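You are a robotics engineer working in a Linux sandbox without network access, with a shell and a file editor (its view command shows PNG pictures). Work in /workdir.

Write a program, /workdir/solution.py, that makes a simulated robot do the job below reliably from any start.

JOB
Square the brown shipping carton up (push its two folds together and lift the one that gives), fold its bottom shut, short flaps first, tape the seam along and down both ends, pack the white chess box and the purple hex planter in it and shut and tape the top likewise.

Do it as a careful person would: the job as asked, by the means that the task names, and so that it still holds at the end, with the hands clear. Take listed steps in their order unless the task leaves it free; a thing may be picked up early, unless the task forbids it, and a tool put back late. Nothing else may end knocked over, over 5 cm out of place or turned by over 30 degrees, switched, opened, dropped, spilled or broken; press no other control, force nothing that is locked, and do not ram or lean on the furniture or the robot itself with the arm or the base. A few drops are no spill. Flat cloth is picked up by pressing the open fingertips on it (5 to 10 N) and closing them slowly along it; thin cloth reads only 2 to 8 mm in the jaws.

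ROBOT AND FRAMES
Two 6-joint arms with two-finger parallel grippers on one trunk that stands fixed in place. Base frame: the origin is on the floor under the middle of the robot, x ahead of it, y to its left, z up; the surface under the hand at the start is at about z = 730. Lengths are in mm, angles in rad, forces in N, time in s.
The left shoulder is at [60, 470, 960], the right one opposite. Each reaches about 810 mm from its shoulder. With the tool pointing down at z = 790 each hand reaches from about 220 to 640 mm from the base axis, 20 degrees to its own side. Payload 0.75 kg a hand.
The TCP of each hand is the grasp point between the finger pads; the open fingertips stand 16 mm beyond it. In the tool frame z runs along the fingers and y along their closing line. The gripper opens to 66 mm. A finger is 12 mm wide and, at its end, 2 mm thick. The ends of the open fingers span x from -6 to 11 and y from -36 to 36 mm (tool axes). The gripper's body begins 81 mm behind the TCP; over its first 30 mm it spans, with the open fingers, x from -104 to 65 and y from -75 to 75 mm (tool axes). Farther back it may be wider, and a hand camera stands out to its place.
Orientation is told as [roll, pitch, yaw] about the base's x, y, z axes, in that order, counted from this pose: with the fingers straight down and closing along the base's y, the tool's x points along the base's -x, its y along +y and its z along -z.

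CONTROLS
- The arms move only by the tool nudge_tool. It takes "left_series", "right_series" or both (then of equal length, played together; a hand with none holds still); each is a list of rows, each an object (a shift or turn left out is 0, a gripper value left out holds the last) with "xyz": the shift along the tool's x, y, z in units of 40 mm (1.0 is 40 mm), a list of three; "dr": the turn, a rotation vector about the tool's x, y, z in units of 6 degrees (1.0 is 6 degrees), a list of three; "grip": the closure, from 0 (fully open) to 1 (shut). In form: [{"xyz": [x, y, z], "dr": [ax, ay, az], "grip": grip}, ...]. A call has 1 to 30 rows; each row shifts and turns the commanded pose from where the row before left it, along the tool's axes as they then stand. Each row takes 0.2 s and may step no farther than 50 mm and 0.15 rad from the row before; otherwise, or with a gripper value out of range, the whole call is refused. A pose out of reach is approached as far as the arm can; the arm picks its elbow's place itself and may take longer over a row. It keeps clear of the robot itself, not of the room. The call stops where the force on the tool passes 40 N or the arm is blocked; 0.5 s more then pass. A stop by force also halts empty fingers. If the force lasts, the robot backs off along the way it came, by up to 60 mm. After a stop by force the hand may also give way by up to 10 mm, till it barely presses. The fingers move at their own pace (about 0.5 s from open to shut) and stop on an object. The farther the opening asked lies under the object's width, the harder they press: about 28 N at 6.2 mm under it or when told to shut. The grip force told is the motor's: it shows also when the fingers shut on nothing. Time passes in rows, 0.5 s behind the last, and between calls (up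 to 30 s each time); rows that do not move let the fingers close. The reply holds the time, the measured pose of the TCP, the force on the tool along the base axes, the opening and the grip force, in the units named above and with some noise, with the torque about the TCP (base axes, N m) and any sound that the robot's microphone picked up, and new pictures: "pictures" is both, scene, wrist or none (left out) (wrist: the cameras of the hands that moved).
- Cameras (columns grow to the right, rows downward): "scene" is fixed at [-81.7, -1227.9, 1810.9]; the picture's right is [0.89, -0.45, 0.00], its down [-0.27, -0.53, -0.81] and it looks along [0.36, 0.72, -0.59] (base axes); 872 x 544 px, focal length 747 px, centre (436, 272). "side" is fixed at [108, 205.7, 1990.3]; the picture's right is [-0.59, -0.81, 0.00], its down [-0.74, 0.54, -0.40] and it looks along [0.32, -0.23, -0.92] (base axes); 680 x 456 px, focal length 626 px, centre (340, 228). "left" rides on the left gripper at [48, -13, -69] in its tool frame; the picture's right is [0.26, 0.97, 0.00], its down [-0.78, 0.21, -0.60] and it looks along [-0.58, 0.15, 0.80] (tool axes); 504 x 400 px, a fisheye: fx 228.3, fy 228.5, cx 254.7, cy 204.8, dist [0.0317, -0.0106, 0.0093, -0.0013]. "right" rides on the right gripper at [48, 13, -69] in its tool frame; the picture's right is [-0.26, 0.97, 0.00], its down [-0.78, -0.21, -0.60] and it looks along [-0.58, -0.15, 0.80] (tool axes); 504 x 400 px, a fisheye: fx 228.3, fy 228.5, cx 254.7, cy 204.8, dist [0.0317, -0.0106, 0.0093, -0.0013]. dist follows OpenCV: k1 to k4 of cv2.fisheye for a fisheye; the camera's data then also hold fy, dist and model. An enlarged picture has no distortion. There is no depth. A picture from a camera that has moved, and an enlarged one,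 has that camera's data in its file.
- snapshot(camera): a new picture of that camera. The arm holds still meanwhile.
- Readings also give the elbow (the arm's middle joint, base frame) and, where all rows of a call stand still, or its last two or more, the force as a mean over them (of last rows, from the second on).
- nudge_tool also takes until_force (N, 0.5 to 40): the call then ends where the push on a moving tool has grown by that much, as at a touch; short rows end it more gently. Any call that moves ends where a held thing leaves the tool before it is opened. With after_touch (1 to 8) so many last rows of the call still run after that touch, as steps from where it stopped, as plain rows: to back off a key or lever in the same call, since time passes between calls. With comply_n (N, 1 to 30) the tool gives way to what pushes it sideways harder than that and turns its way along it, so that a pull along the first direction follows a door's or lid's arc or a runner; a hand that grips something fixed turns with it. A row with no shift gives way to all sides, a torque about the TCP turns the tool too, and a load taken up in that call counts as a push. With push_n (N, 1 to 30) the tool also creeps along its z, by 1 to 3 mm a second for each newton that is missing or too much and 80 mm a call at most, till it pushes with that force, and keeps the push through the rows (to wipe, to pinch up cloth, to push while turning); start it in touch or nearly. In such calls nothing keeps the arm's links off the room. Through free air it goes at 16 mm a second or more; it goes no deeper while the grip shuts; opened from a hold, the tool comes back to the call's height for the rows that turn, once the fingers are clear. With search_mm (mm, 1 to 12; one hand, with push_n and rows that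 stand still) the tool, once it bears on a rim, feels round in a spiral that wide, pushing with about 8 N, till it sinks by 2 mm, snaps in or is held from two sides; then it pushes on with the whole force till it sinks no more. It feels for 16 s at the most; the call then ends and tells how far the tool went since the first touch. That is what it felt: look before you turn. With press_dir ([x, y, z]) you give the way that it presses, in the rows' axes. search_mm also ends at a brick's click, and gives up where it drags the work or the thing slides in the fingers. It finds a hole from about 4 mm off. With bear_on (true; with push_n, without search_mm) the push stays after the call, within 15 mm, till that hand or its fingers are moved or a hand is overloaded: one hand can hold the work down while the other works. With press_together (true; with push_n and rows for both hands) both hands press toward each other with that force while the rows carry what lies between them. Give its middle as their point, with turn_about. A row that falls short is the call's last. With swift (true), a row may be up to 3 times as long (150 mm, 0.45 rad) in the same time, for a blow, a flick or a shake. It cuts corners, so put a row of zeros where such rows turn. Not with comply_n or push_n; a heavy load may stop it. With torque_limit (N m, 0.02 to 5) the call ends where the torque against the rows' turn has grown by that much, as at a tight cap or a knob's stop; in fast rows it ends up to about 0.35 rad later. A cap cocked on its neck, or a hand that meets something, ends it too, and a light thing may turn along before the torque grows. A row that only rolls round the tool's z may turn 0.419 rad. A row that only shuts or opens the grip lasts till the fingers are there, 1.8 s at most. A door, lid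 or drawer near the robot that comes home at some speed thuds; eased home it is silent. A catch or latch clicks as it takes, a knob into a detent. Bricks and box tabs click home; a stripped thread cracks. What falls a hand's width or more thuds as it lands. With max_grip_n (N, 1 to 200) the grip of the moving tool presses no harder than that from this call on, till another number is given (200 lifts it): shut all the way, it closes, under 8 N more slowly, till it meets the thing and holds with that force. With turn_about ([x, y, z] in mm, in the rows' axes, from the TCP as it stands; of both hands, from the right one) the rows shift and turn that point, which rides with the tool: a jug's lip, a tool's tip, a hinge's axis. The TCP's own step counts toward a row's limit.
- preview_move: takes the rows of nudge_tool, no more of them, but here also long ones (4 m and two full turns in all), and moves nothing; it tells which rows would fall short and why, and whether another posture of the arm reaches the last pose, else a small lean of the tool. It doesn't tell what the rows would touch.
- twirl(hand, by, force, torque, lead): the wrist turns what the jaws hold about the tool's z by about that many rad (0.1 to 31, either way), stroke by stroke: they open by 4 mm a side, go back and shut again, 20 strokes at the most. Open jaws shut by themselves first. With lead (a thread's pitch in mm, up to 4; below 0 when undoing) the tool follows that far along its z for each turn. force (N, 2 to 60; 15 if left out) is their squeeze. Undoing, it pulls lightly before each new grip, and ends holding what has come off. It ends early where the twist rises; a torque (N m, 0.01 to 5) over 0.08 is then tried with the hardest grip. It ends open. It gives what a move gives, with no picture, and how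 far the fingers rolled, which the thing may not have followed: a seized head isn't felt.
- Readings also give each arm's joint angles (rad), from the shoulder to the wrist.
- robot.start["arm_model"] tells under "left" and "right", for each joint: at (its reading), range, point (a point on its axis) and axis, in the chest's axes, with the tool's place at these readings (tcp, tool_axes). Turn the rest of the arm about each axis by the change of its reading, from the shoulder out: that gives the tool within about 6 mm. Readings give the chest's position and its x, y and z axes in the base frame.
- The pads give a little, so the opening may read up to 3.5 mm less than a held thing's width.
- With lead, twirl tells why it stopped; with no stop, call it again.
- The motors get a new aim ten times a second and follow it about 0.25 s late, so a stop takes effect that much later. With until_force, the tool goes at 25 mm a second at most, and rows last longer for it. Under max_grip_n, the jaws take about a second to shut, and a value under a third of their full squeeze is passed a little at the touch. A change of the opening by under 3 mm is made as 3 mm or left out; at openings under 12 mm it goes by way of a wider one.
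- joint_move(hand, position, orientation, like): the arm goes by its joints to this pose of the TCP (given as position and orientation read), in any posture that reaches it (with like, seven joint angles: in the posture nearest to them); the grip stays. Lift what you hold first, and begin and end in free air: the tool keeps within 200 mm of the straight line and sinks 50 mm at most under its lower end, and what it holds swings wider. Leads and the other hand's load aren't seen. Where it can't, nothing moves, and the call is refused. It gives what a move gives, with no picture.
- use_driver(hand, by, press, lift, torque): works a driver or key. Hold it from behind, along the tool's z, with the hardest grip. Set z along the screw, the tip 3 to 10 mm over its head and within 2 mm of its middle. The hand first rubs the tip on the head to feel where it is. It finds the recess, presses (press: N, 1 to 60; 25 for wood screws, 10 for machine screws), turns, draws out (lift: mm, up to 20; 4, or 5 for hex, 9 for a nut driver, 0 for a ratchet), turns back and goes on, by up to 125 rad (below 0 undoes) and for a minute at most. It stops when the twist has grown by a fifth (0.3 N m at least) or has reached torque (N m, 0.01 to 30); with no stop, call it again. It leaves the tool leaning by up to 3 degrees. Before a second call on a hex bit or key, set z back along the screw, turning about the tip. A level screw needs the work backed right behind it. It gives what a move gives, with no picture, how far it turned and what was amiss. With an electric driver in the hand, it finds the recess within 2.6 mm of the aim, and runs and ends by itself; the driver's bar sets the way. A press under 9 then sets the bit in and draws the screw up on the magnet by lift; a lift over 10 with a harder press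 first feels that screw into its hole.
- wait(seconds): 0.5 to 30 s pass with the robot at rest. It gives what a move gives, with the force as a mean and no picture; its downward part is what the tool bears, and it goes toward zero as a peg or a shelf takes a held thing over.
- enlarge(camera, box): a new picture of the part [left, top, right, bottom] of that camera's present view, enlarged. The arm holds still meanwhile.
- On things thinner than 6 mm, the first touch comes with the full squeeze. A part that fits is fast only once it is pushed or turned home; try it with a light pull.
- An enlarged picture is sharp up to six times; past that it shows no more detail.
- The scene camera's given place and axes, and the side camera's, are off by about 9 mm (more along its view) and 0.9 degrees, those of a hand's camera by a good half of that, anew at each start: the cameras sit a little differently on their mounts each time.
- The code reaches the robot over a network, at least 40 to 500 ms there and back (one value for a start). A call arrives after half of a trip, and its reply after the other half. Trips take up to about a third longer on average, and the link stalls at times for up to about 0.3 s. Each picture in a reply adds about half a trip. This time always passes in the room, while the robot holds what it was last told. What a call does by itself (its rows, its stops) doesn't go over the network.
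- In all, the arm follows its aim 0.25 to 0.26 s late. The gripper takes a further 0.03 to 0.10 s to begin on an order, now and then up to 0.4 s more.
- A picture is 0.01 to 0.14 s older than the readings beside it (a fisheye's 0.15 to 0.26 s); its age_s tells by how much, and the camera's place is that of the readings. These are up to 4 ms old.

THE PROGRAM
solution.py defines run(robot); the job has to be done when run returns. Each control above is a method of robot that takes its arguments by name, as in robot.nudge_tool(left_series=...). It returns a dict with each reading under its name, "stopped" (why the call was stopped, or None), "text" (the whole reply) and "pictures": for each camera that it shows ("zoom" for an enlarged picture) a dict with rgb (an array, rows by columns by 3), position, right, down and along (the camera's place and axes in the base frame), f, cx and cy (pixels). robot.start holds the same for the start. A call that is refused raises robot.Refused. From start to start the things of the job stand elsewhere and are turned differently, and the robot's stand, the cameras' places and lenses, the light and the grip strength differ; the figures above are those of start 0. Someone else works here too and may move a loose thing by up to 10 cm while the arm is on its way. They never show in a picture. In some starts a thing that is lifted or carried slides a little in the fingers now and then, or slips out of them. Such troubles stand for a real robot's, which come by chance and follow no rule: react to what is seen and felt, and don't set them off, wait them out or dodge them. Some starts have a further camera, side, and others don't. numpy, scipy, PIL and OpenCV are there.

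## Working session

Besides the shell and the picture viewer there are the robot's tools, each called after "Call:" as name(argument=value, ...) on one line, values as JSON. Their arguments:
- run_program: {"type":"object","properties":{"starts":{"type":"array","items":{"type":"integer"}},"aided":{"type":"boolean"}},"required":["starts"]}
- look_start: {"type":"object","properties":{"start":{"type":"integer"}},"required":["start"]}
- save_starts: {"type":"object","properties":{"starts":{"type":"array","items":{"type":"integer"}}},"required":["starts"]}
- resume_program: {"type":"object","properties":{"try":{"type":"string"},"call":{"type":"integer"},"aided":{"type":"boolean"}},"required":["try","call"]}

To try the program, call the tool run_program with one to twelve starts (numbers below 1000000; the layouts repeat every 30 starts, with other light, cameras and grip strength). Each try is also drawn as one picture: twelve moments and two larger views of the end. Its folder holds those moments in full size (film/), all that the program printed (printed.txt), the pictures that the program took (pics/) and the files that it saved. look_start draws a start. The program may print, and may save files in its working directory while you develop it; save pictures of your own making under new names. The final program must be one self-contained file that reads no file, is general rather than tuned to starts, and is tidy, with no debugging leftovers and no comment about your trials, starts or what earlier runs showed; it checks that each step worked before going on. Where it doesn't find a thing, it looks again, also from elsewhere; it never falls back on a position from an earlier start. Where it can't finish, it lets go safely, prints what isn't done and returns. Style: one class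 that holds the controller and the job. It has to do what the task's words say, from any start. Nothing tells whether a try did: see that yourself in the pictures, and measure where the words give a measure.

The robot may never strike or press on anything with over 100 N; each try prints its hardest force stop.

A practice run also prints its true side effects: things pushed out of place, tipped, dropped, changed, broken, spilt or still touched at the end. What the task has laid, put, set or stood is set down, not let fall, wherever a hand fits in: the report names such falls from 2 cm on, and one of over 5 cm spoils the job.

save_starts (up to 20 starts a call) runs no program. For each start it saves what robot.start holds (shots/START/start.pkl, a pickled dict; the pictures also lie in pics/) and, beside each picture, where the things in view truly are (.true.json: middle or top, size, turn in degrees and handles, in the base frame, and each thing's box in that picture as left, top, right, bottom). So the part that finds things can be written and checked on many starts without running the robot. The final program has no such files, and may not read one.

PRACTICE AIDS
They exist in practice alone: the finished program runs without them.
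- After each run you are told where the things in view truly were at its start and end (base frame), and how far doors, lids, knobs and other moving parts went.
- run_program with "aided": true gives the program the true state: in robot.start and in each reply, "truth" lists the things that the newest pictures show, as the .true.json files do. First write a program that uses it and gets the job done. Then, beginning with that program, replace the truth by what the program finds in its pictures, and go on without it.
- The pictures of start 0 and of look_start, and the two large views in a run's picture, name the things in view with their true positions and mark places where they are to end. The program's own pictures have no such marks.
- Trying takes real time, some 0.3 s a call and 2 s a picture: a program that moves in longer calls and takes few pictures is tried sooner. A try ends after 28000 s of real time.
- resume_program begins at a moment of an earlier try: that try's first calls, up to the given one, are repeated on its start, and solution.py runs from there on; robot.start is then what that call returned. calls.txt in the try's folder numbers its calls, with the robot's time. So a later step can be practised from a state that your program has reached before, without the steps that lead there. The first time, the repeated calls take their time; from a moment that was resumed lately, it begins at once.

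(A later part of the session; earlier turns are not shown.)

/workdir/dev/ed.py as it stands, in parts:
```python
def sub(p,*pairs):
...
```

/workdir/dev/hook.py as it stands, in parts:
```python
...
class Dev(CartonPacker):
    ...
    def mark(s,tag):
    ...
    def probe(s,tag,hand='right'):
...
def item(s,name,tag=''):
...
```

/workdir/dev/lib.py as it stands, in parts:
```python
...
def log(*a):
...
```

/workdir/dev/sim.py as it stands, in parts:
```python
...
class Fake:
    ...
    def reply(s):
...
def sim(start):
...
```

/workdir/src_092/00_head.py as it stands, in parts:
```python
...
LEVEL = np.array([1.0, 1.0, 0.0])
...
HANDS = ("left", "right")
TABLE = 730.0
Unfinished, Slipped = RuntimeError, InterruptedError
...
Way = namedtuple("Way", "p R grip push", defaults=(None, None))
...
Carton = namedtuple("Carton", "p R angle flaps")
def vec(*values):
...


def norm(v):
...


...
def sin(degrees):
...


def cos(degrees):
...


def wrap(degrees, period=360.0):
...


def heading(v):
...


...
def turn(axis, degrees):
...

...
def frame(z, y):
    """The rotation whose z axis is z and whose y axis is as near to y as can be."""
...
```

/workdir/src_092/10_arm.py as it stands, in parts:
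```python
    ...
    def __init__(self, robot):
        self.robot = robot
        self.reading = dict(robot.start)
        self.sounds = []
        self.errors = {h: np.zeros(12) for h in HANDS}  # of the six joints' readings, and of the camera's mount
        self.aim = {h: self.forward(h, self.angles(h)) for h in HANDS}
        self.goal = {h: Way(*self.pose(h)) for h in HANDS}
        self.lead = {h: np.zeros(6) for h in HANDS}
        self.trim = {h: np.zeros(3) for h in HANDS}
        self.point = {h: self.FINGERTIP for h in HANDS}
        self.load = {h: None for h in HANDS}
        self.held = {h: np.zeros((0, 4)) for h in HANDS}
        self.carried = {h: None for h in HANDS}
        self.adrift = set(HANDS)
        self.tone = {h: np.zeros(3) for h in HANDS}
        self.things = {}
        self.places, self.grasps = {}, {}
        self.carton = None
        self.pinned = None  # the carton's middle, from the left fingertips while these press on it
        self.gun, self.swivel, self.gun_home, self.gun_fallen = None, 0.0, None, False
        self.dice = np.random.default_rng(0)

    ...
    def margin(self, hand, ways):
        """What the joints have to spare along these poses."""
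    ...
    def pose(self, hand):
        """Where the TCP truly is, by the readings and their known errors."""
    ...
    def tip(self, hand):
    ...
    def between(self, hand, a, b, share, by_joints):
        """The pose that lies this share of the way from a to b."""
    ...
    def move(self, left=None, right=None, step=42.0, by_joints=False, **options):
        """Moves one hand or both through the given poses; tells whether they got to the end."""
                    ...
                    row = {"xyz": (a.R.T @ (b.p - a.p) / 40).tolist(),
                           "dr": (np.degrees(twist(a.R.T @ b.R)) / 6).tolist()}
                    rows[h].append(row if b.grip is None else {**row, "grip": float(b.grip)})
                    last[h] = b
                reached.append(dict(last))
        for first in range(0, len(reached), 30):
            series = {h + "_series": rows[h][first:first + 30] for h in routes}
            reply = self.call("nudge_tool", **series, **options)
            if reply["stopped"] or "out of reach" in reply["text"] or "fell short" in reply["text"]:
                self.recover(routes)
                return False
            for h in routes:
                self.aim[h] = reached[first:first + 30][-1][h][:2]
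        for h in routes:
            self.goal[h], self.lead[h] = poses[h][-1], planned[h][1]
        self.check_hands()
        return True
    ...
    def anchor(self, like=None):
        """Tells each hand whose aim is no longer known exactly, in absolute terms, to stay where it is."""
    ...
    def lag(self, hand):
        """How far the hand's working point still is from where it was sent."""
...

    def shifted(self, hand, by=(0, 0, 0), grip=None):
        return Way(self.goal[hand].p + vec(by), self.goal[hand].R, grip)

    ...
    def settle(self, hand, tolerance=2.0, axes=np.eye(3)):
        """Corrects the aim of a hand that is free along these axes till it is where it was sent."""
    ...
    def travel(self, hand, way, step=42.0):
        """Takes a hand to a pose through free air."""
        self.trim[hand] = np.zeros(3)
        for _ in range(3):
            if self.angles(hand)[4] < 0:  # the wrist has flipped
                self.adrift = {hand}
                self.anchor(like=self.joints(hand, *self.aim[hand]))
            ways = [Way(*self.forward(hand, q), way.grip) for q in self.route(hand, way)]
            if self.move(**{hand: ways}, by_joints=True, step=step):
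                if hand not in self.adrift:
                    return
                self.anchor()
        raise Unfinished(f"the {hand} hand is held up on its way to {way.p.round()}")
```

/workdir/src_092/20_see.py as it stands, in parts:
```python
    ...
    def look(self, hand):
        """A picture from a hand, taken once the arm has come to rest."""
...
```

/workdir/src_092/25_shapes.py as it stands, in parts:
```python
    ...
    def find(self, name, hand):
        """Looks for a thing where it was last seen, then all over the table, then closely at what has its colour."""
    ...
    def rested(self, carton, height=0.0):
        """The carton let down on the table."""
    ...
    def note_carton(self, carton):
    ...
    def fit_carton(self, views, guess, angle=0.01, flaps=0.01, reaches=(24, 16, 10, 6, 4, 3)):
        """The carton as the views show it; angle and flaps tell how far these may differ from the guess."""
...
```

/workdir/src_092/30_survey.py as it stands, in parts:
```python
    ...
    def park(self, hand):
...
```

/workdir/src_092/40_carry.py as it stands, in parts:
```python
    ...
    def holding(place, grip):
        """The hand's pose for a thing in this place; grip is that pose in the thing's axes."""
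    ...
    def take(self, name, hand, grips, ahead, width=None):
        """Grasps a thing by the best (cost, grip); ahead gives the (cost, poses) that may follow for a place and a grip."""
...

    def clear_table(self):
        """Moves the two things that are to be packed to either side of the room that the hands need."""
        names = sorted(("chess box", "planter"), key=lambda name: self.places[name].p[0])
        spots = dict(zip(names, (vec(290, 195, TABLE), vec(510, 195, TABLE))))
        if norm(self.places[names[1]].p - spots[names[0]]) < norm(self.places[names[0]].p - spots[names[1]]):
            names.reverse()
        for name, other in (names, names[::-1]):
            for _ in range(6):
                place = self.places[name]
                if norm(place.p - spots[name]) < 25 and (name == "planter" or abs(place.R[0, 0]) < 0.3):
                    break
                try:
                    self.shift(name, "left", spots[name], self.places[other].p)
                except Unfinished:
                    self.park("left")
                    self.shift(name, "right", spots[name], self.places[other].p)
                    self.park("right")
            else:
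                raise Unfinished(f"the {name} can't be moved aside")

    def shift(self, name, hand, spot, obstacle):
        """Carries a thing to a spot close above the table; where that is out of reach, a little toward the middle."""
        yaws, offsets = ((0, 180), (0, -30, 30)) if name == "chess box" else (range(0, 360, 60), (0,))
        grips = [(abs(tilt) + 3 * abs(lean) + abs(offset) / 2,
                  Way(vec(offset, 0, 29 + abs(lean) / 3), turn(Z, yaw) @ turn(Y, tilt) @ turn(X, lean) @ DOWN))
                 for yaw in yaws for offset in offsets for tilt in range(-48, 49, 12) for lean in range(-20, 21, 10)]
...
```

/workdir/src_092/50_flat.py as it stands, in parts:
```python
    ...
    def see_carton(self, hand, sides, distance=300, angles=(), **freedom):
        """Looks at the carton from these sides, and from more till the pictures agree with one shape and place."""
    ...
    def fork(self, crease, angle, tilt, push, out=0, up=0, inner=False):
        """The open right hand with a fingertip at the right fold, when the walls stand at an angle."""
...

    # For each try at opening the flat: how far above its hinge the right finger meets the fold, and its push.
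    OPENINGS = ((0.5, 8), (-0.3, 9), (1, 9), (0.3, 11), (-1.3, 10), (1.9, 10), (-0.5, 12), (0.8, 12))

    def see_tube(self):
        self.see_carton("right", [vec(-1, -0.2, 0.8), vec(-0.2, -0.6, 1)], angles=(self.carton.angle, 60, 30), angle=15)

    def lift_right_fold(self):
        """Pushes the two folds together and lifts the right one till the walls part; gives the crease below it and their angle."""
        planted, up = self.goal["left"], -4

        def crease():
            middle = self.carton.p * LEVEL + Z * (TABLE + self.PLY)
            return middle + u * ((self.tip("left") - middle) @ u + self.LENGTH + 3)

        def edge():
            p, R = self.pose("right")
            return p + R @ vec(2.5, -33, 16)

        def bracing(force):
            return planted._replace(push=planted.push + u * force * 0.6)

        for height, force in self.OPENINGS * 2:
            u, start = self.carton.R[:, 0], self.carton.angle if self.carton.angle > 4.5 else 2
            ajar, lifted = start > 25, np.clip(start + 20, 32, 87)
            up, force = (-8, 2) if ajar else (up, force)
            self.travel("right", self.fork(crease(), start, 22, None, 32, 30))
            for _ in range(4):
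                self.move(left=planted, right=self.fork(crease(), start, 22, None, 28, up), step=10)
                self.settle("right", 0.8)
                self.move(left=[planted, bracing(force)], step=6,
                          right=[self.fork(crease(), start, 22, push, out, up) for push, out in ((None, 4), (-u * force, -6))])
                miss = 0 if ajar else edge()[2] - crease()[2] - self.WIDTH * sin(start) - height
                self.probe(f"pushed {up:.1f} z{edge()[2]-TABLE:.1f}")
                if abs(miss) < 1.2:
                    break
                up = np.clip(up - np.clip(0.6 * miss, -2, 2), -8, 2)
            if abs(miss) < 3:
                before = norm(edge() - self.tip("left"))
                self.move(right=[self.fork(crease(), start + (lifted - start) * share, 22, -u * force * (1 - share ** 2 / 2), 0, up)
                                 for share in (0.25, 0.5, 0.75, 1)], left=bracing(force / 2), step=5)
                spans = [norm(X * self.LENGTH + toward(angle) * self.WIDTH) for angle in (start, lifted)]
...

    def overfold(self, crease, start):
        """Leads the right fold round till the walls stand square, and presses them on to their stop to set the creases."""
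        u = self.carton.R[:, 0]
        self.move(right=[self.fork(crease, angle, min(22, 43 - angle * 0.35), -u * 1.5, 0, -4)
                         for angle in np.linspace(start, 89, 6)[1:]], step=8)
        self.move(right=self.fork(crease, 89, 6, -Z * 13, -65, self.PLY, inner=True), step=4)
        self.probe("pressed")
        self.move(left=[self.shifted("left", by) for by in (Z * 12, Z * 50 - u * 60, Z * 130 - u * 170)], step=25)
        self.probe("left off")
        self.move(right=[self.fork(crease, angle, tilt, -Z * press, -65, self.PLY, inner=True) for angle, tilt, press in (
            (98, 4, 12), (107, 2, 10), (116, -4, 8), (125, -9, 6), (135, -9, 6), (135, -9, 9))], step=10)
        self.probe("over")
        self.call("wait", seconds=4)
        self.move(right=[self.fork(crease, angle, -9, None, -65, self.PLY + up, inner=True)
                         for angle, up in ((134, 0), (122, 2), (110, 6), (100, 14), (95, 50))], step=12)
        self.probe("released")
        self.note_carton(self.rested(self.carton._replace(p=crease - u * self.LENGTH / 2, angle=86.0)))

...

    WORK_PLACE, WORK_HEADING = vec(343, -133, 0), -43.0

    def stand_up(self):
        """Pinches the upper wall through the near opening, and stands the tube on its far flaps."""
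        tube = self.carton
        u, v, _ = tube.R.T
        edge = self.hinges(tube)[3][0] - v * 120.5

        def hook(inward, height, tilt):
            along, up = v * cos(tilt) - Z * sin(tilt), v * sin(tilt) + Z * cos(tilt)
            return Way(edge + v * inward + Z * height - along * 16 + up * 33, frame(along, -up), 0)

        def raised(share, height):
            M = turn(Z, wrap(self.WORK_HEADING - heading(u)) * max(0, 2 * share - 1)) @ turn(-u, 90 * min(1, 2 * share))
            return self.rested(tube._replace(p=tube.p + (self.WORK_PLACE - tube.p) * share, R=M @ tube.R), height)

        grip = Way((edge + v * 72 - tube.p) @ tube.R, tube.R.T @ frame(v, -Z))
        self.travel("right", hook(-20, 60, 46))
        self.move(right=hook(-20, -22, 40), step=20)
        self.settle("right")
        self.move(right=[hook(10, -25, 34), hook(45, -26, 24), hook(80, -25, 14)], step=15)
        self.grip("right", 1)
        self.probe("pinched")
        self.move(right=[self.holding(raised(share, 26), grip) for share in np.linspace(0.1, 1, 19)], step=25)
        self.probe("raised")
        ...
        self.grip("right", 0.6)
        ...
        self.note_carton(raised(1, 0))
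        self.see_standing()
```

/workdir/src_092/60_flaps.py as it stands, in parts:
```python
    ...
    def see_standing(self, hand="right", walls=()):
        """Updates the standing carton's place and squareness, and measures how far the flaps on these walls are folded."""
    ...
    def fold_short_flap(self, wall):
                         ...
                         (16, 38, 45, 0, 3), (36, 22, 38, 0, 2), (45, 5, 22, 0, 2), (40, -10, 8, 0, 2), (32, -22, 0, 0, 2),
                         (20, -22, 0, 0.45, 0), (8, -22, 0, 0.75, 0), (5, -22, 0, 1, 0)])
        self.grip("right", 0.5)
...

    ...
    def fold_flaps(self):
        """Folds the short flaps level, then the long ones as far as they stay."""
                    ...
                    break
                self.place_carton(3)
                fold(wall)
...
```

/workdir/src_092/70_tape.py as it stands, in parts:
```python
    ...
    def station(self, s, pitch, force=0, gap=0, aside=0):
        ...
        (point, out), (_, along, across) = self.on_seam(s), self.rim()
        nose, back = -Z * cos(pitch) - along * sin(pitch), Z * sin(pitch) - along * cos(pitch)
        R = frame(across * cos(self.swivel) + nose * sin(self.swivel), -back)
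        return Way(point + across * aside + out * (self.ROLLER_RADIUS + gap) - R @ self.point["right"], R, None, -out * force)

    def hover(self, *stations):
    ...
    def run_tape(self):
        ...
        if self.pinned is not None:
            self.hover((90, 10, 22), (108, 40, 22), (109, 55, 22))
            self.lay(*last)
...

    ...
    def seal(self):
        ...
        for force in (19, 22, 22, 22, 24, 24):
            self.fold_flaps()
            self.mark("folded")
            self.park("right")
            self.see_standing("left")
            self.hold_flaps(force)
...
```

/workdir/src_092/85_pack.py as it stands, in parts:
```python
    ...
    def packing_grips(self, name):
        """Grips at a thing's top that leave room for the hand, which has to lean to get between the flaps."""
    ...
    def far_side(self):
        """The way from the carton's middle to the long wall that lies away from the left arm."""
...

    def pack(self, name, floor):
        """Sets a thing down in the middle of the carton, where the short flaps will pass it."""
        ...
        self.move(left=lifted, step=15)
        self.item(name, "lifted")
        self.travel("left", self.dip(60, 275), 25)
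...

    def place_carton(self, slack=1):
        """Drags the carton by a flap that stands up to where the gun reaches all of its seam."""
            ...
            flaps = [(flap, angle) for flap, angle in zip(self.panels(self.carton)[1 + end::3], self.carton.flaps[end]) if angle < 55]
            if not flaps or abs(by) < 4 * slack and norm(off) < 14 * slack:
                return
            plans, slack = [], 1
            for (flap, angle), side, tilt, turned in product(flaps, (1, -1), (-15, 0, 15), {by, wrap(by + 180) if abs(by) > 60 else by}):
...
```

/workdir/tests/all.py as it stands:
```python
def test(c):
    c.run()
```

```bash
cd /workdir; cat /tmp/h1.py; cat tools/offline; cat dev/sim.py | head -60; cat dev/ed.py; cat tests/drop.py; cat tests/ajar.py
```

```text
exec(open('/workdir/dev/vis.py').read()); exec(open('/workdir/dev/sim.py').read())
s=sim(2)
def setup(p,az,sw,gx=-80):
    s.note_carton(s.rested(Carton(vec(*p,0),turn(Z,az)@turn(X,-90),90.,vec([(88,88,88,88),(0,0,0,0)]))))
    s.in_hand(Way(vec(gx,-26,24),turn(Y,-sw)@DOWN@turn(Z,180)))
ST=[(-125,-45,45),(-157,-55,22),(-157,-55,-4),(-124,-55,-4),(-109,-45,22),(-108,-25,22),(-103,10,0),(0,10,0),(90,10,0),(108,40,22),(109,55,22),(119,62,22),(119,62,-4),(156,62,-4),(156,62,22),(156,24,0),(109,35,40),(100,25,70)]
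for p,az,sw,gx in (((339,-119),-45,54,-80),((351,-117),-44,53,-96),((343,-133),-43,54,-80)):
    setup(p,az,sw,gx); print(p,az)
    for st in ST:
        w=s.station(st[0],st[1],0,st[2]); q=s.joints('right',w.p,w.R)
        print('  ',st,w.p.round(),None if q is None else (q.round(2),round(s.spare('right',q),2)))
print()
def lefts():
    middle, along, across = s.rim()
    a=max(s.margin('left',[s.at_tip(middle+along*50+Z*h,R) for h in (78,3)]) for R in (frame(-along*sin(37)-Z*cos(37),side*across) for side in (1,-1)) if R[2,0]<0)
    spot,ahead=middle+along*65+across*54,-0.46*along-0.89*across
    b=max(s.margin('left',[s.at_tip(spot+Z*h,frame(ahead*sin(58)-Z*cos(58),side*np.cross(Z,ahead))) for h in (60,-1)]) for side in (1,-1))
    m,az=middle-Z*58,heading(along)-s.DIAGONAL
    f=min(s.margin(h,[s.clasp(m+Z*25,az,90,back=70,tilt=28)[h],s.clasp(m,az,90)[h]]) for h in HANDS)
    return a,b,f
for x in (340,355,370):
  for az in (-46,-41,-36):
    out=f'{x} {az}:'
    for y in (-105,-120,-135,-150,-165):
        setup((x,y),az,54,-88); M=[s.margin('right',[s.station(st[0],st[1],0,st[2])]) for st in ST]
        out+=f' | {y} '+' '.join(f'{100*max(v,-.09):3.0f}' for v in (min(M[:6]),min(M[9:]),*lefts()))
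    print(out)
print()
for p,az in (((350,-120),-46),((350,-120),-49),((360,-130),-36),((370,-130),-34)):
    setup(p,az,54,-88); print(p,az,[int(100*s.margin('right',[s.station(st[0],st[1],0,st[2])])) for st in ST],
      [int(100*s.margin('right',[s.station(119,k,0,22)])) for k in (59,56,53,50,47)],[int(100*s.margin('right',[s.station(-157,k,0,22)])) for k in (-52,-49,-46)])
# folding postures
class Stop(Exception): pass
for p,az in (((343,-133),-43),((342,-150),-43),((330,-170),-49),((330,-170),-36),((365,-130),-36),((365,-170),-49)):
    s=sim(2); s.note_carton(s.rested(Carton(vec(*p,0),turn(Z,az)@turn(X,-90),90.,np.zeros((2,4))))); out=[]
    ch=s.choose
    def choose(h,plans,ig=None):
        w=ch(h,plans,ig); out.append(int(100*s.margin(h,w))); return w
    s.choose=choose
    try:
        for w in range(4): (s.fold_short_flap if w<2 else s.fold_long_flap)(w)
    except Unfinished as e: out.append(str(e))
    print(p,az,out)
#!/bin/bash
cd /workdir; cat src/*.py | grep -vE '^\s*(self\.(probe|mark|roller|item)\(|log\(|if index < self\.first)' > solution.py
"""kinematic stand-in with ideal vision, to check plans offline: exec after dev/vis.py"""
class Fake:
    class Refused(Exception): pass
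    def __init__(s):
        s.start=dict(R.start); s.t=0; s.P={h:c.forward(h,np.delete(vec(s.start[h+'_joint angles']),2)) for h in HANDS}; s.w={h:66 for h in HANDS}; s.stop={h:0 for h in HANDS}
    def reply(s):
        r={'clock':s.t,'stopped':None,'text':'','pictures':{}}
        for h,(p,R) in s.P.items(): r.update({h+'_width':max(s.w[h],s.stop[h]),h+'_joint angles':np.insert(c.joints(h,p,R),2,0)})
        return r
    def nudge_tool(s,left_series=None,right_series=None,**k):
        for h,L in (('left',left_series),('right',right_series)):
            for row in L or []:
                p,R=s.P[h]; s.P[h]=(p+R@vec(row['xyz'])*40,R@spin(np.radians(vec(row['dr'])*6)))
                if 'grip' in row: s.w[h]=66*(1-row['grip'])
        s.t+=.9+.2*len(left_series or right_series); return s.reply()
    def wait(s,**k): s.t+=1; return s.reply()
    joint_move=wait
class Sim(CartonPacker):
    FRICTION=np.zeros(6); UNBORNE=np.zeros(6)
    def look(s,hand): s.robot.t+=1.5
    def locate(s,name,views,near=None): return True
    def holds(s,hand,name): return True
    def fit_carton(s,views,guess,*a,**k): return SimpleNamespace(share=1,count=200,carton=s.rested(guess),doubt=np.zeros(13))
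    def spot(s,*a): return []
def sim(start):
    s=Sim(Fake()); t=TRUTH[start]; K=truecarton(t); s.note_carton(s.flat(*K.p[:2],heading(K.R[:,0])))
    s.things["back of the table"]=[Part(block(300, 540, h), vec(x, -215, TABLE + h/2), np.eye(3), None) for x,h in ((785,90),(840,280))]
    for nm,full in (('chess box','white chess box'),('planter','purple hex planter')): s.note(nm,vec(*t[full]['centre'][:2],TABLE),turn(Z,t[full]['yaw']+30*(nm=='planter')))
    s.park('left'); s.park('right'); return s
def sub(p,*pairs):
    s=open(p).read()
    for a,b in zip(pairs[::2],pairs[1::2]):
        assert a in s,(p,a[:60]); s=s.replace(a,b)
    open(p,'w').write(s)
def between(p,a,b,new):
    s=open(p).read(); i=s.index(a); j=s.index(b,i) if b else len(s); open(p,'w').write(s[:i]+new+s[j:])

def gunst(c,tag):
    t=c.truth['blue tape gun']; log(f"[{c.n} t={c.reading['clock']:.0f}] ## {tag} gun{I(A(t['centre']))} yaw{t['yaw']:.0f} tilt{t.get('tilt',0):.0f}")
def gprobe(c,tag,hand='right'): c.call('snapshot',camera='scene'); gunst(c,tag+f" w{c.width('right'):.0f}")
turn0=turn; FLIP=[0]
def turn(axis,deg): return turn0(axis,-deg if FLIP[0] and deg==45 and sys._getframe(1).f_code.co_name=='fetch_gun' else deg)
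def test(c):
    for step in (c.take_stock,c.lay_out,c.square,c.stand_up,c.fold_flaps): step()
    c.mark('folded'); c.park('left')
    Dev.probe=gprobe; gunst(c,'first')
    for k in range(4):
        FLIP[0]=0
        with suppress(Slipped):
            c.take_gun()
            w=c.station(-125,-45,0,50); _,along,across=c.rim(); lean=(35,10,25,35)[k]
            w=Way(w.p+Z*10-across*(120,150,180,200)[k],turn(along,lean)@w.R)
            if k==3: w=Way(vec(520,-450,960),turn(Y,30)@turn(X,-100)@c.gun.R)
            if c.margin('right',[w])<.05: w=Way(vec(480,-420,1000),turn(Z,45)@turn(Y,88)@c.gun.R)
            c.travel('right',w,25)
            c.move(right=c.goal['right']._replace(grip=0)); c.move(right=c.shifted('right',-w.R[:,2]*25)); c.move(right=c.goal['right']._replace(grip=1))
        c.probe('dropped'); c.mark('drop'); FLIP[0]=k<3
        c.restore_gun(); c.probe('restored')
        c.see_standing()
def test(c):
    c.restore('092_start20','step1'); c.adrift=set(HANDS); c.anchor()
    c.move(left=c.shifted('left',Z*40)); c.carton=c.carton._replace(angle=8.); c.see_tube(); c.bar_left_fold()
    planted=c.goal['left']; u=c.carton.R[:,0]
    def crease():
        middle=c.carton.p*LEVEL+Z*(TABLE+c.PLY); return middle+u*((c.tip('left')-middle)@u+c.LENGTH+3)
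    def edge():
        p,R=c.pose('right'); return p+R@vec(2.5,-33,16)
    def bracing(force): return planted._replace(push=planted.push+u*force*.6)
    def pr(tag):
        c.call('snapshot',camera='scene'); p,uu,v,w=c.box()
        log(tag,f"e{(edge()-crease())@np.array([u,Z]).T} th{c.theta():.1f} tilt{np.degrees(np.arcsin(uu[2])):.1f} lag{I(c.lag('right'))} trim{I(c.trim['right'])} felt{c.felt('right').round(1)} F{I(vec(c.reading['right_force']))} give{give(c)} L{I(c.lag('left'))}")
    for up,force in ((-5,10),(-5,5),(-10,5),(-10,8)):
        u,start=c.carton.R[:,0],c.carton.angle
        c.travel('right',c.fork(crease(),start,22,None,32,30))
        c.move(left=planted,right=c.fork(crease(),start,22,None,28,up),step=10); c.settle('right',.8); pr(f'--- standoff {up} {force}')
        c.move(left=[planted,bracing(force)],step=6,right=[c.fork(crease(),start,22,push,out,up) for push,out in ((None,4),(-u*force,-6))]); pr('pushed')
        K=crease()
        for share in (.25,.5,.75,1):
            c.move(right=c.fork(K,start+(32-start)*share,22,-u*force*(1-share**2/2),0,up),left=bracing(force/2),step=5); pr(f'{share}')
        c.move(right=[c.fork(crease(),angle,22,None,out) for angle,out in ((16,7),(4,4))],step=12)
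        c.move(left=planted,right=[c.fork(crease(),start,22,None,28,above) for above in (2,30)],step=12)
        c.see_tube()
```

```bash
cd /workdir; cat > /tmp/e1.py <<'EOF'
exec(open('dev/ed.py').read())
sub('src/10_arm.py',
'''            if reply["stopped"] or "out of reach" in reply["text"] or "fell short" in reply["text"]:''',
'''            if reply["stopped"] or any(words in reply["text"] for words in ("out of reach", "fell short", "pose is now")):''',
'''            if self.move(**{hand: ways}, by_joints=True, step=step):
                if hand not in self.adrift:
                    return
                self.anchor()
''','''            if self.move(**{hand: ways}, by_joints=True, step=step):
                if norm(self.lag(hand)) > 14 and not self.carried[hand]:
                    log("   ADRIFT", hand, self.lag(hand))
                    self.adrift.add(hand)
                if hand not in self.adrift or attempt == 2:
                    return
                self.anchor()
''',
'''        self.trim[hand] = np.zeros(3)
        for _ in range(3):
            if self.angles''','''        self.trim[hand] = np.zeros(3)
        for attempt in range(3):
            if self.angles''')
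between('src/50_flat.py','    # For each try at opening the flat','    def overfold','''    # For each try at opening the flat: how far above its hinge the right finger meets the fold, and its push.
    OPENINGS = ((0.5, 8), (-0.3, 9), (1, 9), (0.3, 10), (-1.3, 10), (1.9, 10), (-0.5, 8), (0.8, 10))

    def see_tube(self):
        self.see_carton("right", [vec(-1, -0.2, 0.8), vec(-0.2, -0.6, 1)], angles=(self.carton.angle, 60, 30), angle=15)

    def walls_parted(self, crease, angle):
        """Whether the hands' cameras show the walls at about this angle, and not a flat that has been lifted as a whole."""
        middle = crease + self.carton.R[:, 0] * (self.WIDTH * cos(angle) - self.LENGTH) / 2
        found = self.fit_carton([self.look(hand) for hand in HANDS], self.carton._replace(p=middle, angle=angle),
                                angle=8, reaches=(40, 32, 24, 16, 10, 6, 4))
        log("  parted", self.lastfit, found.shares)
        return found.share > 0.6 and found.carton.angle > angle - 12

    def lift_right_fold(self):
        """Pushes the two folds together and lifts the right one till the walls part; gives the crease below it and their angle.

        While the carton is quite flat, the finger has to meet the fold at the height of its hinge; once it is ajar, from below.
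        """
        planted, up = self.goal["left"], -3

        def crease():
            middle = self.carton.p * LEVEL + Z * (TABLE + self.PLY)
            return middle + u * ((self.tip("left") - middle) @ u + self.LENGTH + 3)

        def bracing(force):
            return planted._replace(push=planted.push + u * force * 0.6)

        for height, force in self.OPENINGS * 2:
            u, ajar = self.carton.R[:, 0], self.carton.angle > 4.5
            start = self.carton.angle if ajar else 2
            if ajar:
                up, force = (-8, 2) if start > 25 else (-5, force - 3)
            lifted, eased = np.clip(start + 25, 32, 87), min(force, 4.5)
            self.travel("right", self.fork(crease(), start, 22, None, 32, 30))
            for _ in range(4):
                self.move(left=planted, right=self.fork(crease(), start, 22, None, 28, up), step=10)
                self.settle("right", 0.8)
                self.move(left=[planted, bracing(force)], step=6,
                          right=[self.fork(crease(), start, 22, push, out, up) for push, out in ((None, 4), (-u * force, -6))])
                p, R = self.pose("right")
                miss = 0 if ajar else (p + R @ vec(2.5, -33, 16) - crease())[2] - self.WIDTH * sin(start) - height
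                self.probe(f"pushed {up:.1f} miss{miss:.1f}")
                if abs(miss) < 1.2:
                    break
                up = np.clip(up - np.clip(0.6 * miss, -2, 2), -8, 2)
            if abs(miss) < 3:
                self.move(right=[self.fork(crease(), start + (lifted - start) * share, 22,
                                           -u * (force + (eased - force) * share ** 2), 0, up)
                                 for share in (0.25, 0.5, 0.75, 1)], left=bracing(eased), step=5)
                self.probe(f"lifted {start:.0f}")
                if start > 25 or self.walls_parted(crease(), lifted):
                    self.move(left=planted)
                    return crease(), lifted
                self.move(right=[self.fork(crease(), angle, 22, None, out) for angle, out in ((16, 7), (4, 4))], step=12)
            self.move(left=planted, right=[self.fork(crease(), start, 22, None, 28, above) for above in (2, 30)], step=12)
            self.see_tube()
        raise Unfinished("the flat carton doesn't open")

''')
sub('src/50_flat.py','vec(343, -133, 0), -43.0','vec(340, -151, 0), -43.0')
sub('src/60_flaps.py','(20, -22, 0, 0.45, 0), (8, -22, 0, 0.75, 0), (5, -22, 0, 1, 0)])','(20, -22, 0, 0.45, 0), (8, -22, 0, 0.75, 0), (7, -22, 0, 0.8, 0)])',
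'self.place_carton(3)','self.place_carton(12, 42)')
sub('src/70_tape.py','''        nose, back = -Z * cos(pitch) - along * sin(pitch), Z * sin(pitch) - along * cos(pitch)
        R = frame(across * cos(self.swivel) + nose * sin(self.swivel), -back)
        return Way(point + across * aside + out * (self.ROLLER_RADIUS + gap) - R @ self.point["right"], R, None, -out * force)
''','''        for reachable in np.minimum(pitch, (62, 58, 54, 50)):
            nose, back = -Z * cos(reachable) - along * sin(reachable), Z * sin(reachable) - along * cos(reachable)
            R = frame(across * cos(self.swivel) + nose * sin(self.swivel), -back)
            way = Way(point + across * aside + out * (self.ROLLER_RADIUS + gap) - R @ self.point["right"], R, None, -out * force)
            if self.margin("right", [way]) > 0.1:
                break
        return way
''','(109, 55, 22))','(109, 50, 22))',
'''            self.fold_flaps()
            self.mark("folded")''','''            self.fold_flaps()
            self.place_carton(5.5, 30)
            self.fold_flaps()
            self.mark("folded")''',
'''            self.see_standing()
            self.place_carton(2)
''','''            self.see_standing()
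''')
sub('src/85_pack.py','def place_carton(self, slack=1):','def place_carton(self, askew=4, astray=14):',
'abs(by) < 4 * slack and norm(off) < 14 * slack','abs(by) < askew and norm(off) < astray',
'plans, slack = [], 1','plans, askew, astray = [], 4, 14')
between('src/40_carry.py','    def clear_table','    def shift','''    def clear_table(self):
        """Moves the two things that are to be packed to either side of the room that the hands need."""
        names = sorted(("chess box", "planter"), key=lambda name: self.places[name].p[0])
        self.spots = dict(zip(names, (vec(290, 195, TABLE), vec(510, 195, TABLE))))
        if norm(self.places[names[1]].p - self.spots[names[0]]) < norm(self.places[names[0]].p - self.spots[names[1]]):
            names.reverse()
        for name in names:
            self.set_aside(name)

    def set_aside(self, name):
        """Brings a thing to its spot, where the left hand can take it for packing."""
        spot, other = self.spots[name], self.places["planter" if name == "chess box" else "chess box"].p
        for _ in range(6):
            place = self.places[name]
            if norm(place.p - spot) < 25 and (name == "planter" or abs(place.R[0, 0]) < 0.3):
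                return
            try:
                self.shift(name, "left", spot, other)
            except Unfinished:
                self.park("left")
                self.shift(name, "right", spot, other)
                self.park("right")
        raise Unfinished(f"the {name} can't be moved aside")

''')
sub('src/10_arm.py','self.places, self.grasps = {}, {}','self.places, self.spots, self.grasps = {}, {}, {}')
EOF
python3 /tmp/e1.py; grep -n "place_carton" src/*.py; grep -n "parted\|lifted" tools/sum
```

```text
src/60_flaps.py:83:                self.place_carton(12, 42)
src/70_tape.py:333:            self.place_carton(5.5, 30)
src/85_pack.py:93:    def place_carton(self, askew=4, astray=14):
src/90_job.py:23:                 ("packing it", self.pack_things), ("turning it to the gun", self.place_carton),
13:        elif m:=re.search(r'lifted (-?[\d.]+)',l): out.append('L'+m[1])
```

```bash
cd /workdir; cat > /tmp/e2.py <<'EOF'
exec(open('dev/ed.py').read())
between('src/85_pack.py','    def pack(self, name, floor):','        self.item(name, "lifted")','''    def lift_to_pack(self, name):
        """Takes a thing by its top, in the grip that needs the least turning on the way into the carton."""
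        camera_side = heading(-self.far_side())
        grips = [(abs(wrap(heading(self.places[name].R @ grip.R[:, 0]) - camera_side)), grip) for grip in self.packing_grips(name)]
        grip, lifted = self.take(name, "left", grips,
                                 lambda place, grip: [(0, [self.holding(Way(place.p + Z * 50, place.R), grip)])])
        self.move(left=lifted, step=15)
        return grip

    def pack(self, name, floor):
        """Sets a thing down in the middle of the carton, where the short flaps will pass it."""
        self.find(name, "left")
        try:
            grip = self.lift_to_pack(name)
        except Unfinished:
            log("ASIDE", name)
            self.set_aside(name)
            grip = self.lift_to_pack(name)
''')
sub('tools/sum',"""elif m:=re.search(r'lifted (-?[\\d.]+)',l): out.append('L'+m[1])""","""elif m:=re.search(r'lifted (-?[\\d.]+) w(-?\\d+)',l): out.append('L'+m[1]+'>'+m[2])
        elif m:=re.search(r'parted +carton ([\\d.]+)/.*? w(-?\\d+)',l): out.append('p'+m[1]+'/'+m[2])
        elif 'ADRIFT' in l or 'ASIDE' in l: out.append(l.strip()[:40])""")
EOF
python3 /tmp/e2.py; tools/offline; cat > /tmp/h2.py <<'EOF'
exec(open('/workdir/dev/vis.py').read()); exec(open('/workdir/dev/sim.py').read())
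for x,y,az in ((412,-100,-90),(430,-90,-85),(400,-130,-95),(440,-70,-84)):
    s=sim(2); s.note_carton(s.rested(Carton(vec(x,y,0),turn(Z,az),88.,np.zeros((2,4)))))
    aims=s.aims; M=[]
    def A(h,poses):
        M.append(int(100*s.margin(h,poses))); return aims(h,poses)
    s.aims=A; s.see_standing=lambda *a:0
    try: s.stand_up(); print(x,y,az,M, s.carton.p.round())
    except Unfinished as e: print(x,y,az,M,e)
EOF
python3 /tmp/h2.py
```

```text
412 -100 -90 [70, 84, 65, 65, 61, 67, 67, 54] [ 340. -151.  852.]
430 -90 -85 [70, 74, 66, 66, 55, 67, 67, 54] [ 340. -151.  852.]
400 -130 -95 [70, 90, 67, 67, 67, 67, 67, 54] [ 340. -151.  852.]
440 -70 -84 [71, 73, 62, 62, 50, 67, 67, 54] [ 340. -151.  852.]
```

```bash
cd /workdir; tools/build tests/all.py
```

```text
2094 solution.py
```

Call:
run_program(starts=[30,31,32,33,34,35,36,37,38,39,20,24], aided=true)

```text
start 30: the program ran to its end; ended at 1204 s after 795 calls; force stops 0; side effects: none; picture: runs/096_start30/film.png
truly, at the start (base frame, mm): brown shipping carton middle [443.0, -101.0, 732.0], turned -123.0 degrees; white chess box middle [529.0, 107.0, 749.0], turned -51.0 degrees; brown shipping carton inside top [405.0, -76.0, 803.0], turned -123.0 degrees; purple hex planter middle [491.0, 216.0, 751.0], turned -12.0 degrees; brown shipping carton back top flap middle [439.0, -265.0, 741.0], turned to 0.0 degrees (shut 90.0, open 0.0); brown shipping carton back wall middle [366.0, -218.0, 741.0], turned to 178.0 degrees (shut 90.0, open 0.0); brown shipping carton right top flap middle [416.0, -292.0, 734.0], turned to -0.0 degrees (shut 90.0, open 0.0); brown shipping carton right wall middle [347.0, -248.0, 734.0], turned to 2.0 degrees (shut 90.0, open 0.0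); brown shipping carton back bottom flap middle [294.0, -171.0, 741.0], turned to 0.0 degrees (shut 90.0, open 0.0); brown shipping carton front top flap middle [515.0, -148.0, 732.0], turned to 0.0 degrees (shut 90.0, open 0.0); brown shipping carton right bottom flap middle [278.0, -202.0, 734.0], turned to -0.0 degrees (shut 90.0, open 0.0); brown shipping carton left top flap middle [531.0, -116.0, 738.0], turned to 0.0 degrees (shut 90.0, open 0.0); brown shipping carton left wall middle [462.0, -71.0, 738.0], turned to 2.0 degrees (shut 90.0, open 0.0); brown shipping carton front bottom flap middle [370.0, -54.0, 732.0], turned to 0.0 degrees (shut 90.0, open 0.0); brown shipping carton left bottom flap middle [393.0, -26.0, 738.0], turned to 0.0 degrees (shut 90.0, open 0.0); carton leaflet middle [794.0, -164.0, 863.0], turned -94.0 degrees
truly, at the end (base frame, mm): brown shipping carton middle [400.0, -99.0, 782.0], turned -43.0 degrees; white chess box middle [354.0, -143.0, 753.0], turned 48.0 degrees; brown shipping carton inside top [352.0, -152.0, 738.0], turned -43.0 degrees; purple hex planter middle [379.0, -118.0, 793.0], turned 139.0 degrees; brown shipping carton right top flap middle [404.0, -201.0, 827.0], turned to 94.2 degrees (shut 90.0, open 0.0); brown shipping carton back top flap middle [328.0, -180.0, 833.0], turned to 90.5 degrees (shut 90.0, open 0.0); brown shipping carton right wall middle [430.0, -225.0, 782.0], turned to 89.3 degrees (shut 90.0, open 0.0); brown shipping carton back wall middle [304.0, -206.0, 782.0], turned to 90.7 degrees (shut 90.0, open 0.0); brown shipping carton front top flap middle [376.0, -126.0, 833.0], turned to 90.7 degrees (shut 90.0, open 0.0); brown shipping carton left top flap middle [300.0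, -104.0, 826.0], turned to 95.5 degrees (shut 90.0, open 0.0); brown shipping carton back bottom flap middle [328.0, -180.0, 732.0], turned to 90.0 degrees (shut 90.0, open 0.0); blue tape gun middle [638.0, -500.0, 759.0], turned 1.0 degrees
truly, parts that move: brown shipping carton back top flap turns from 90 (shut) to 0 (open) degrees: 0 at the start, -3.4 to 90.7 on the way, 90.5 at the end; brown shipping carton back wall turns from 90 (shut) to 0 (open) degrees: 178 at the start, 45 to 178 on the way, 90.7 at the end; brown shipping carton right top flap turns from 90 (shut) to 0 (open) degrees: -0 at the start, -0.5 to 156.1 on the way, 94.2 at the end; brown shipping carton right wall turns from 90 (shut) to 0 (open) degrees: 2 at the start, 2 to 135 on the way, 89.3 at the end; brown shipping carton back bottom flap turns from 90 (shut) to 0 (open) degrees: 0 at the start, -1.8 to 90.4 on the way, 90 at the end; brown shipping carton front top flap turns from 90 (shut) to 0 (open) degrees: 0 at the start, -3.7 to 91.1 on the way, 90.7 at the end; brown shipping carton right bottom flap turns from 90 (shut) to 0 (open) degrees: -0 at the start, -0 to 155.3 on the way, 89.7 at the end; brown shipping carton left top flap turns from 90 (shut) to 0 (open) degrees: 0 at the start, 0 to 150.1 on the way, 95.5 at the end
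The carton is packed, shut and taped.

start 31: the program ran to its end; ended at 1173 s after 639 calls; force stops 0; side effects: none; picture: runs/096_start31/film.png
truly, at the start (base frame, mm): white chess box middle [389.0, 0.0, 749.0], turned -88.0 degrees; brown shipping carton inside top [419.0, -255.0, 803.0], turned -68.0 degrees; purple hex planter middle [534.0, 55.0, 751.0], turned 161.0 degrees; brown shipping carton back bottom flap middle [432.0, -401.0, 741.0], turned to 0.0 degrees (shut 90.0, open 0.0); brown shipping carton right bottom flap middle [449.0, -432.0, 734.0], turned to -0.0 degrees (shut 90.0, open 0.0); brown shipping carton back wall middle [512.0, -369.0, 741.0], turned to 178.0 degrees (shut 90.0, open 0.0); brown shipping carton front bottom flap middle [381.0, -271.0, 732.0], turned to 0.0 degrees (shut 90.0, open 0.0); brown shipping carton left bottom flap middle [371.0, -237.0, 738.0], turned to 0.0 degrees (shut 90.0, open 0.0); brown shipping carton left wall middle [448.0, -206.0, 738.0], turned to 2.0 degrees (shut 90.0, open 0.0); brown shipping carton back top flap middle [593.0, -337.0, 741.0], turned to 0.0 degrees (shut 90.0, open 0.0); brown shipping carton front top flap middle [541.0, -207.0, 732.0], turned to 0.0 degrees (shut 90.0, open 0.0); brown shipping carton left top flap middle [525.0, -176.0, 738.0], turned to 0.0 degrees (shut 90.0, open 0.0)
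truly, at the end (base frame, mm): brown shipping carton middle [425.0, -59.0, 782.0], turned -62.0 degrees; white chess box middle [374.0, -98.0, 754.0], turned 27.0 degrees; brown shipping carton inside top [362.0, -92.0, 738.0], turned -62.0 degrees; purple hex planter middle [402.0, -81.0, 794.0], turned -117.0 degrees; brown shipping carton right top flap middle [395.0, -159.0, 830.0], turned to 88.5 degrees (shut 90.0, open 0.0); brown shipping carton right wall middle [413.0, -190.0, 782.0], turned to 87.2 degrees (shut 90.0, open 0.0); brown shipping carton back top flap middle [324.0, -120.0, 858.0], turned to 46.6 degrees (shut 90.0, open 0.0); brown shipping carton back wall middle [301.0, -132.0, 783.0], turned to 92.8 degrees (shut 90.0, open 0.0); brown shipping carton right bottom flap middle [395.0, -159.0, 736.0], turned to 89.7 degrees (shut 90.0, open 0.0)
truly, parts that move: brown shipping carton back bottom flap turns from 90 (shut) to 0 (open) degrees: 0 at the start, -2.9 to 90.4 on the way, 89.9 at the end; brown shipping carton right bottom flap turns from 90 (shut) to 0 (open) degrees: -0 at the start, -0 to 146.9 on the way, 89.7 at the end; brown shipping carton back wall turns from 90 (shut) to 0 (open) degrees: 178 at the start, 45 to 178 on the way, 92.8 at the end; brown shipping carton front bottom flap turns from 90 (shut) to 0 (open) degrees: 0 at the start, 0 to 90.1 on the way, 89.9 at the end; brown shipping carton left bottom flap turns from 90 (shut) to 0 (open) degrees: 0 at the start, 0 to 148.4 on the way, 89.7 at the end; brown shipping carton left wall turns from 90 (shut) to 0 (open) degrees: 2 at the start, 2 to 135 on the way, 87.2 at the end; brown shipping carton back top flap turns from 90 (shut) to 0 (open) degrees: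 0 at the start, -1.9 to 90.3 on the way, 46.6 at the end; brown shipping carton front top flap turns from 90 (shut) to 0 (open) degrees: 0 at the start, -5.6 to 69 on the way, 27.6 at the end
Not done: shutting and taping its top (the carton isn't as expected).

start 32: the program ran to its end; ended at 1211 s after 731 calls; force stops 0; side effects: none; picture: runs/096_start32/film.png
truly, at the start (base frame, mm): brown shipping carton middle [385.0, -88.0, 732.0], turned -100.0 degrees; white chess box middle [536.0, 98.0, 749.0], turned -46.0 degrees; brown shipping carton inside top [341.0, -80.0, 803.0], turned -100.0 degrees; purple hex planter middle [477.0, 228.0, 751.0], turned -63.0 degrees; brown shipping carton left wall middle [391.0, -53.0, 738.0], turned to 2.0 degrees (shut 90.0, open 0.0); brown shipping carton back wall middle [361.0, -226.0, 741.0], turned to 178.0 degrees (shut 90.0, open 0.0); brown shipping carton front top flap middle [470.0, -102.0, 732.0], turned to 0.0 degrees (shut 90.0, open 0.0); brown shipping carton left top flap middle [472.0, -67.0, 738.0], turned to 0.0 degrees (shut 90.0, open 0.0); brown shipping carton back top flap middle [446.0, -240.0, 741.0], turned to 0.0 degrees (shut 90.0, open 0.0); brown shipping carton front bottom flap middle [300.0, -73.0, 732.0], turned to 0.0 degrees (shut 90.0, open 0.0); brown shipping carton left bottom flap middle [310.0, -39.0, 738.0], turned to 0.0 degrees (shut 90.0, open 0.0); brown shipping carton back bottom flap middle [276.0, -211.0, 741.0], turned to 0.0 degrees (shut 90.0, open 0.0); carton leaflet middle [779.0, -173.0, 863.0], turned -94.0 degrees
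truly, at the end (base frame, mm): brown shipping carton middle [402.0, -109.0, 782.0], turned -46.0 degrees; white chess box middle [354.0, -155.0, 753.0], turned 45.0 degrees; brown shipping carton inside top [351.0, -159.0, 738.0], turned -46.0 degrees; purple hex planter middle [375.0, -131.0, 793.0], turned 74.0 degrees; brown shipping carton right top flap middle [400.0, -211.0, 826.0], turned to 94.3 degrees (shut 90.0, open 0.0); brown shipping carton back top flap middle [326.0, -186.0, 833.0], turned to 90.4 degrees (shut 90.0, open 0.0); brown shipping carton right wall middle [425.0, -237.0, 782.0], turned to 89.2 degrees (shut 90.0, open 0.0); brown shipping carton back wall middle [300.0, -210.0, 782.0], turned to 90.8 degrees (shut 90.0, open 0.0); brown shipping carton front top flap middle [377.0, -134.0, 833.0], turned to 90.7 degrees (shut 90.0, open 0.0); brown shipping carton back bottom flap middle [326.0, -186.0, 732.0], turned to 90.0 degrees (shut 90.0, open 0.0); brown shipping carton left top flap middle [302.0, -108.0, 825.0], turned to 96.0 degrees (shut 90.0, open 0.0); blue tape gun middle [628.0, -504.0, 759.0], turned -14.0 degrees
truly, parts that move: brown shipping carton left wall turns from 90 (shut) to 0 (open) degrees: 2 at the start, 2 to 135 on the way, 89.2 at the end; brown shipping carton back wall turns from 90 (shut) to 0 (open) degrees: 178 at the start, 45 to 178 on the way, 90.8 at the end; brown shipping carton front top flap turns from 90 (shut) to 0 (open) degrees: 0 at the start, -6.4 to 91.2 on the way, 90.7 at the end; brown shipping carton left top flap turns from 90 (shut) to 0 (open) degrees: 0 at the start, 0 to 150.7 on the way, 96 at the end; brown shipping carton back top flap turns from 90 (shut) to 0 (open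) degrees: 0 at the start, -2.4 to 90.6 on the way, 90.4 at the end; brown shipping carton front bottom flap turns from 90 (shut) to 0 (open) degrees: 0 at the start, -0.4 to 90 on the way, 90 at the end; brown shipping carton left bottom flap turns from 90 (shut) to 0 (open) degrees: 0 at the start, 0 to 157.9 on the way, 90.2 at the end; brown shipping carton back bottom flap turns from 90 (shut) to 0 (open) degrees: 0 at the start, -1.4 to 90.4 on the way, 90 at the end
The carton is packed, shut and taped.

start 33: the program ran to its end; ended at 1502 s after 1229 calls; force stops 0; side effects: none; picture: runs/096_start33/film.png
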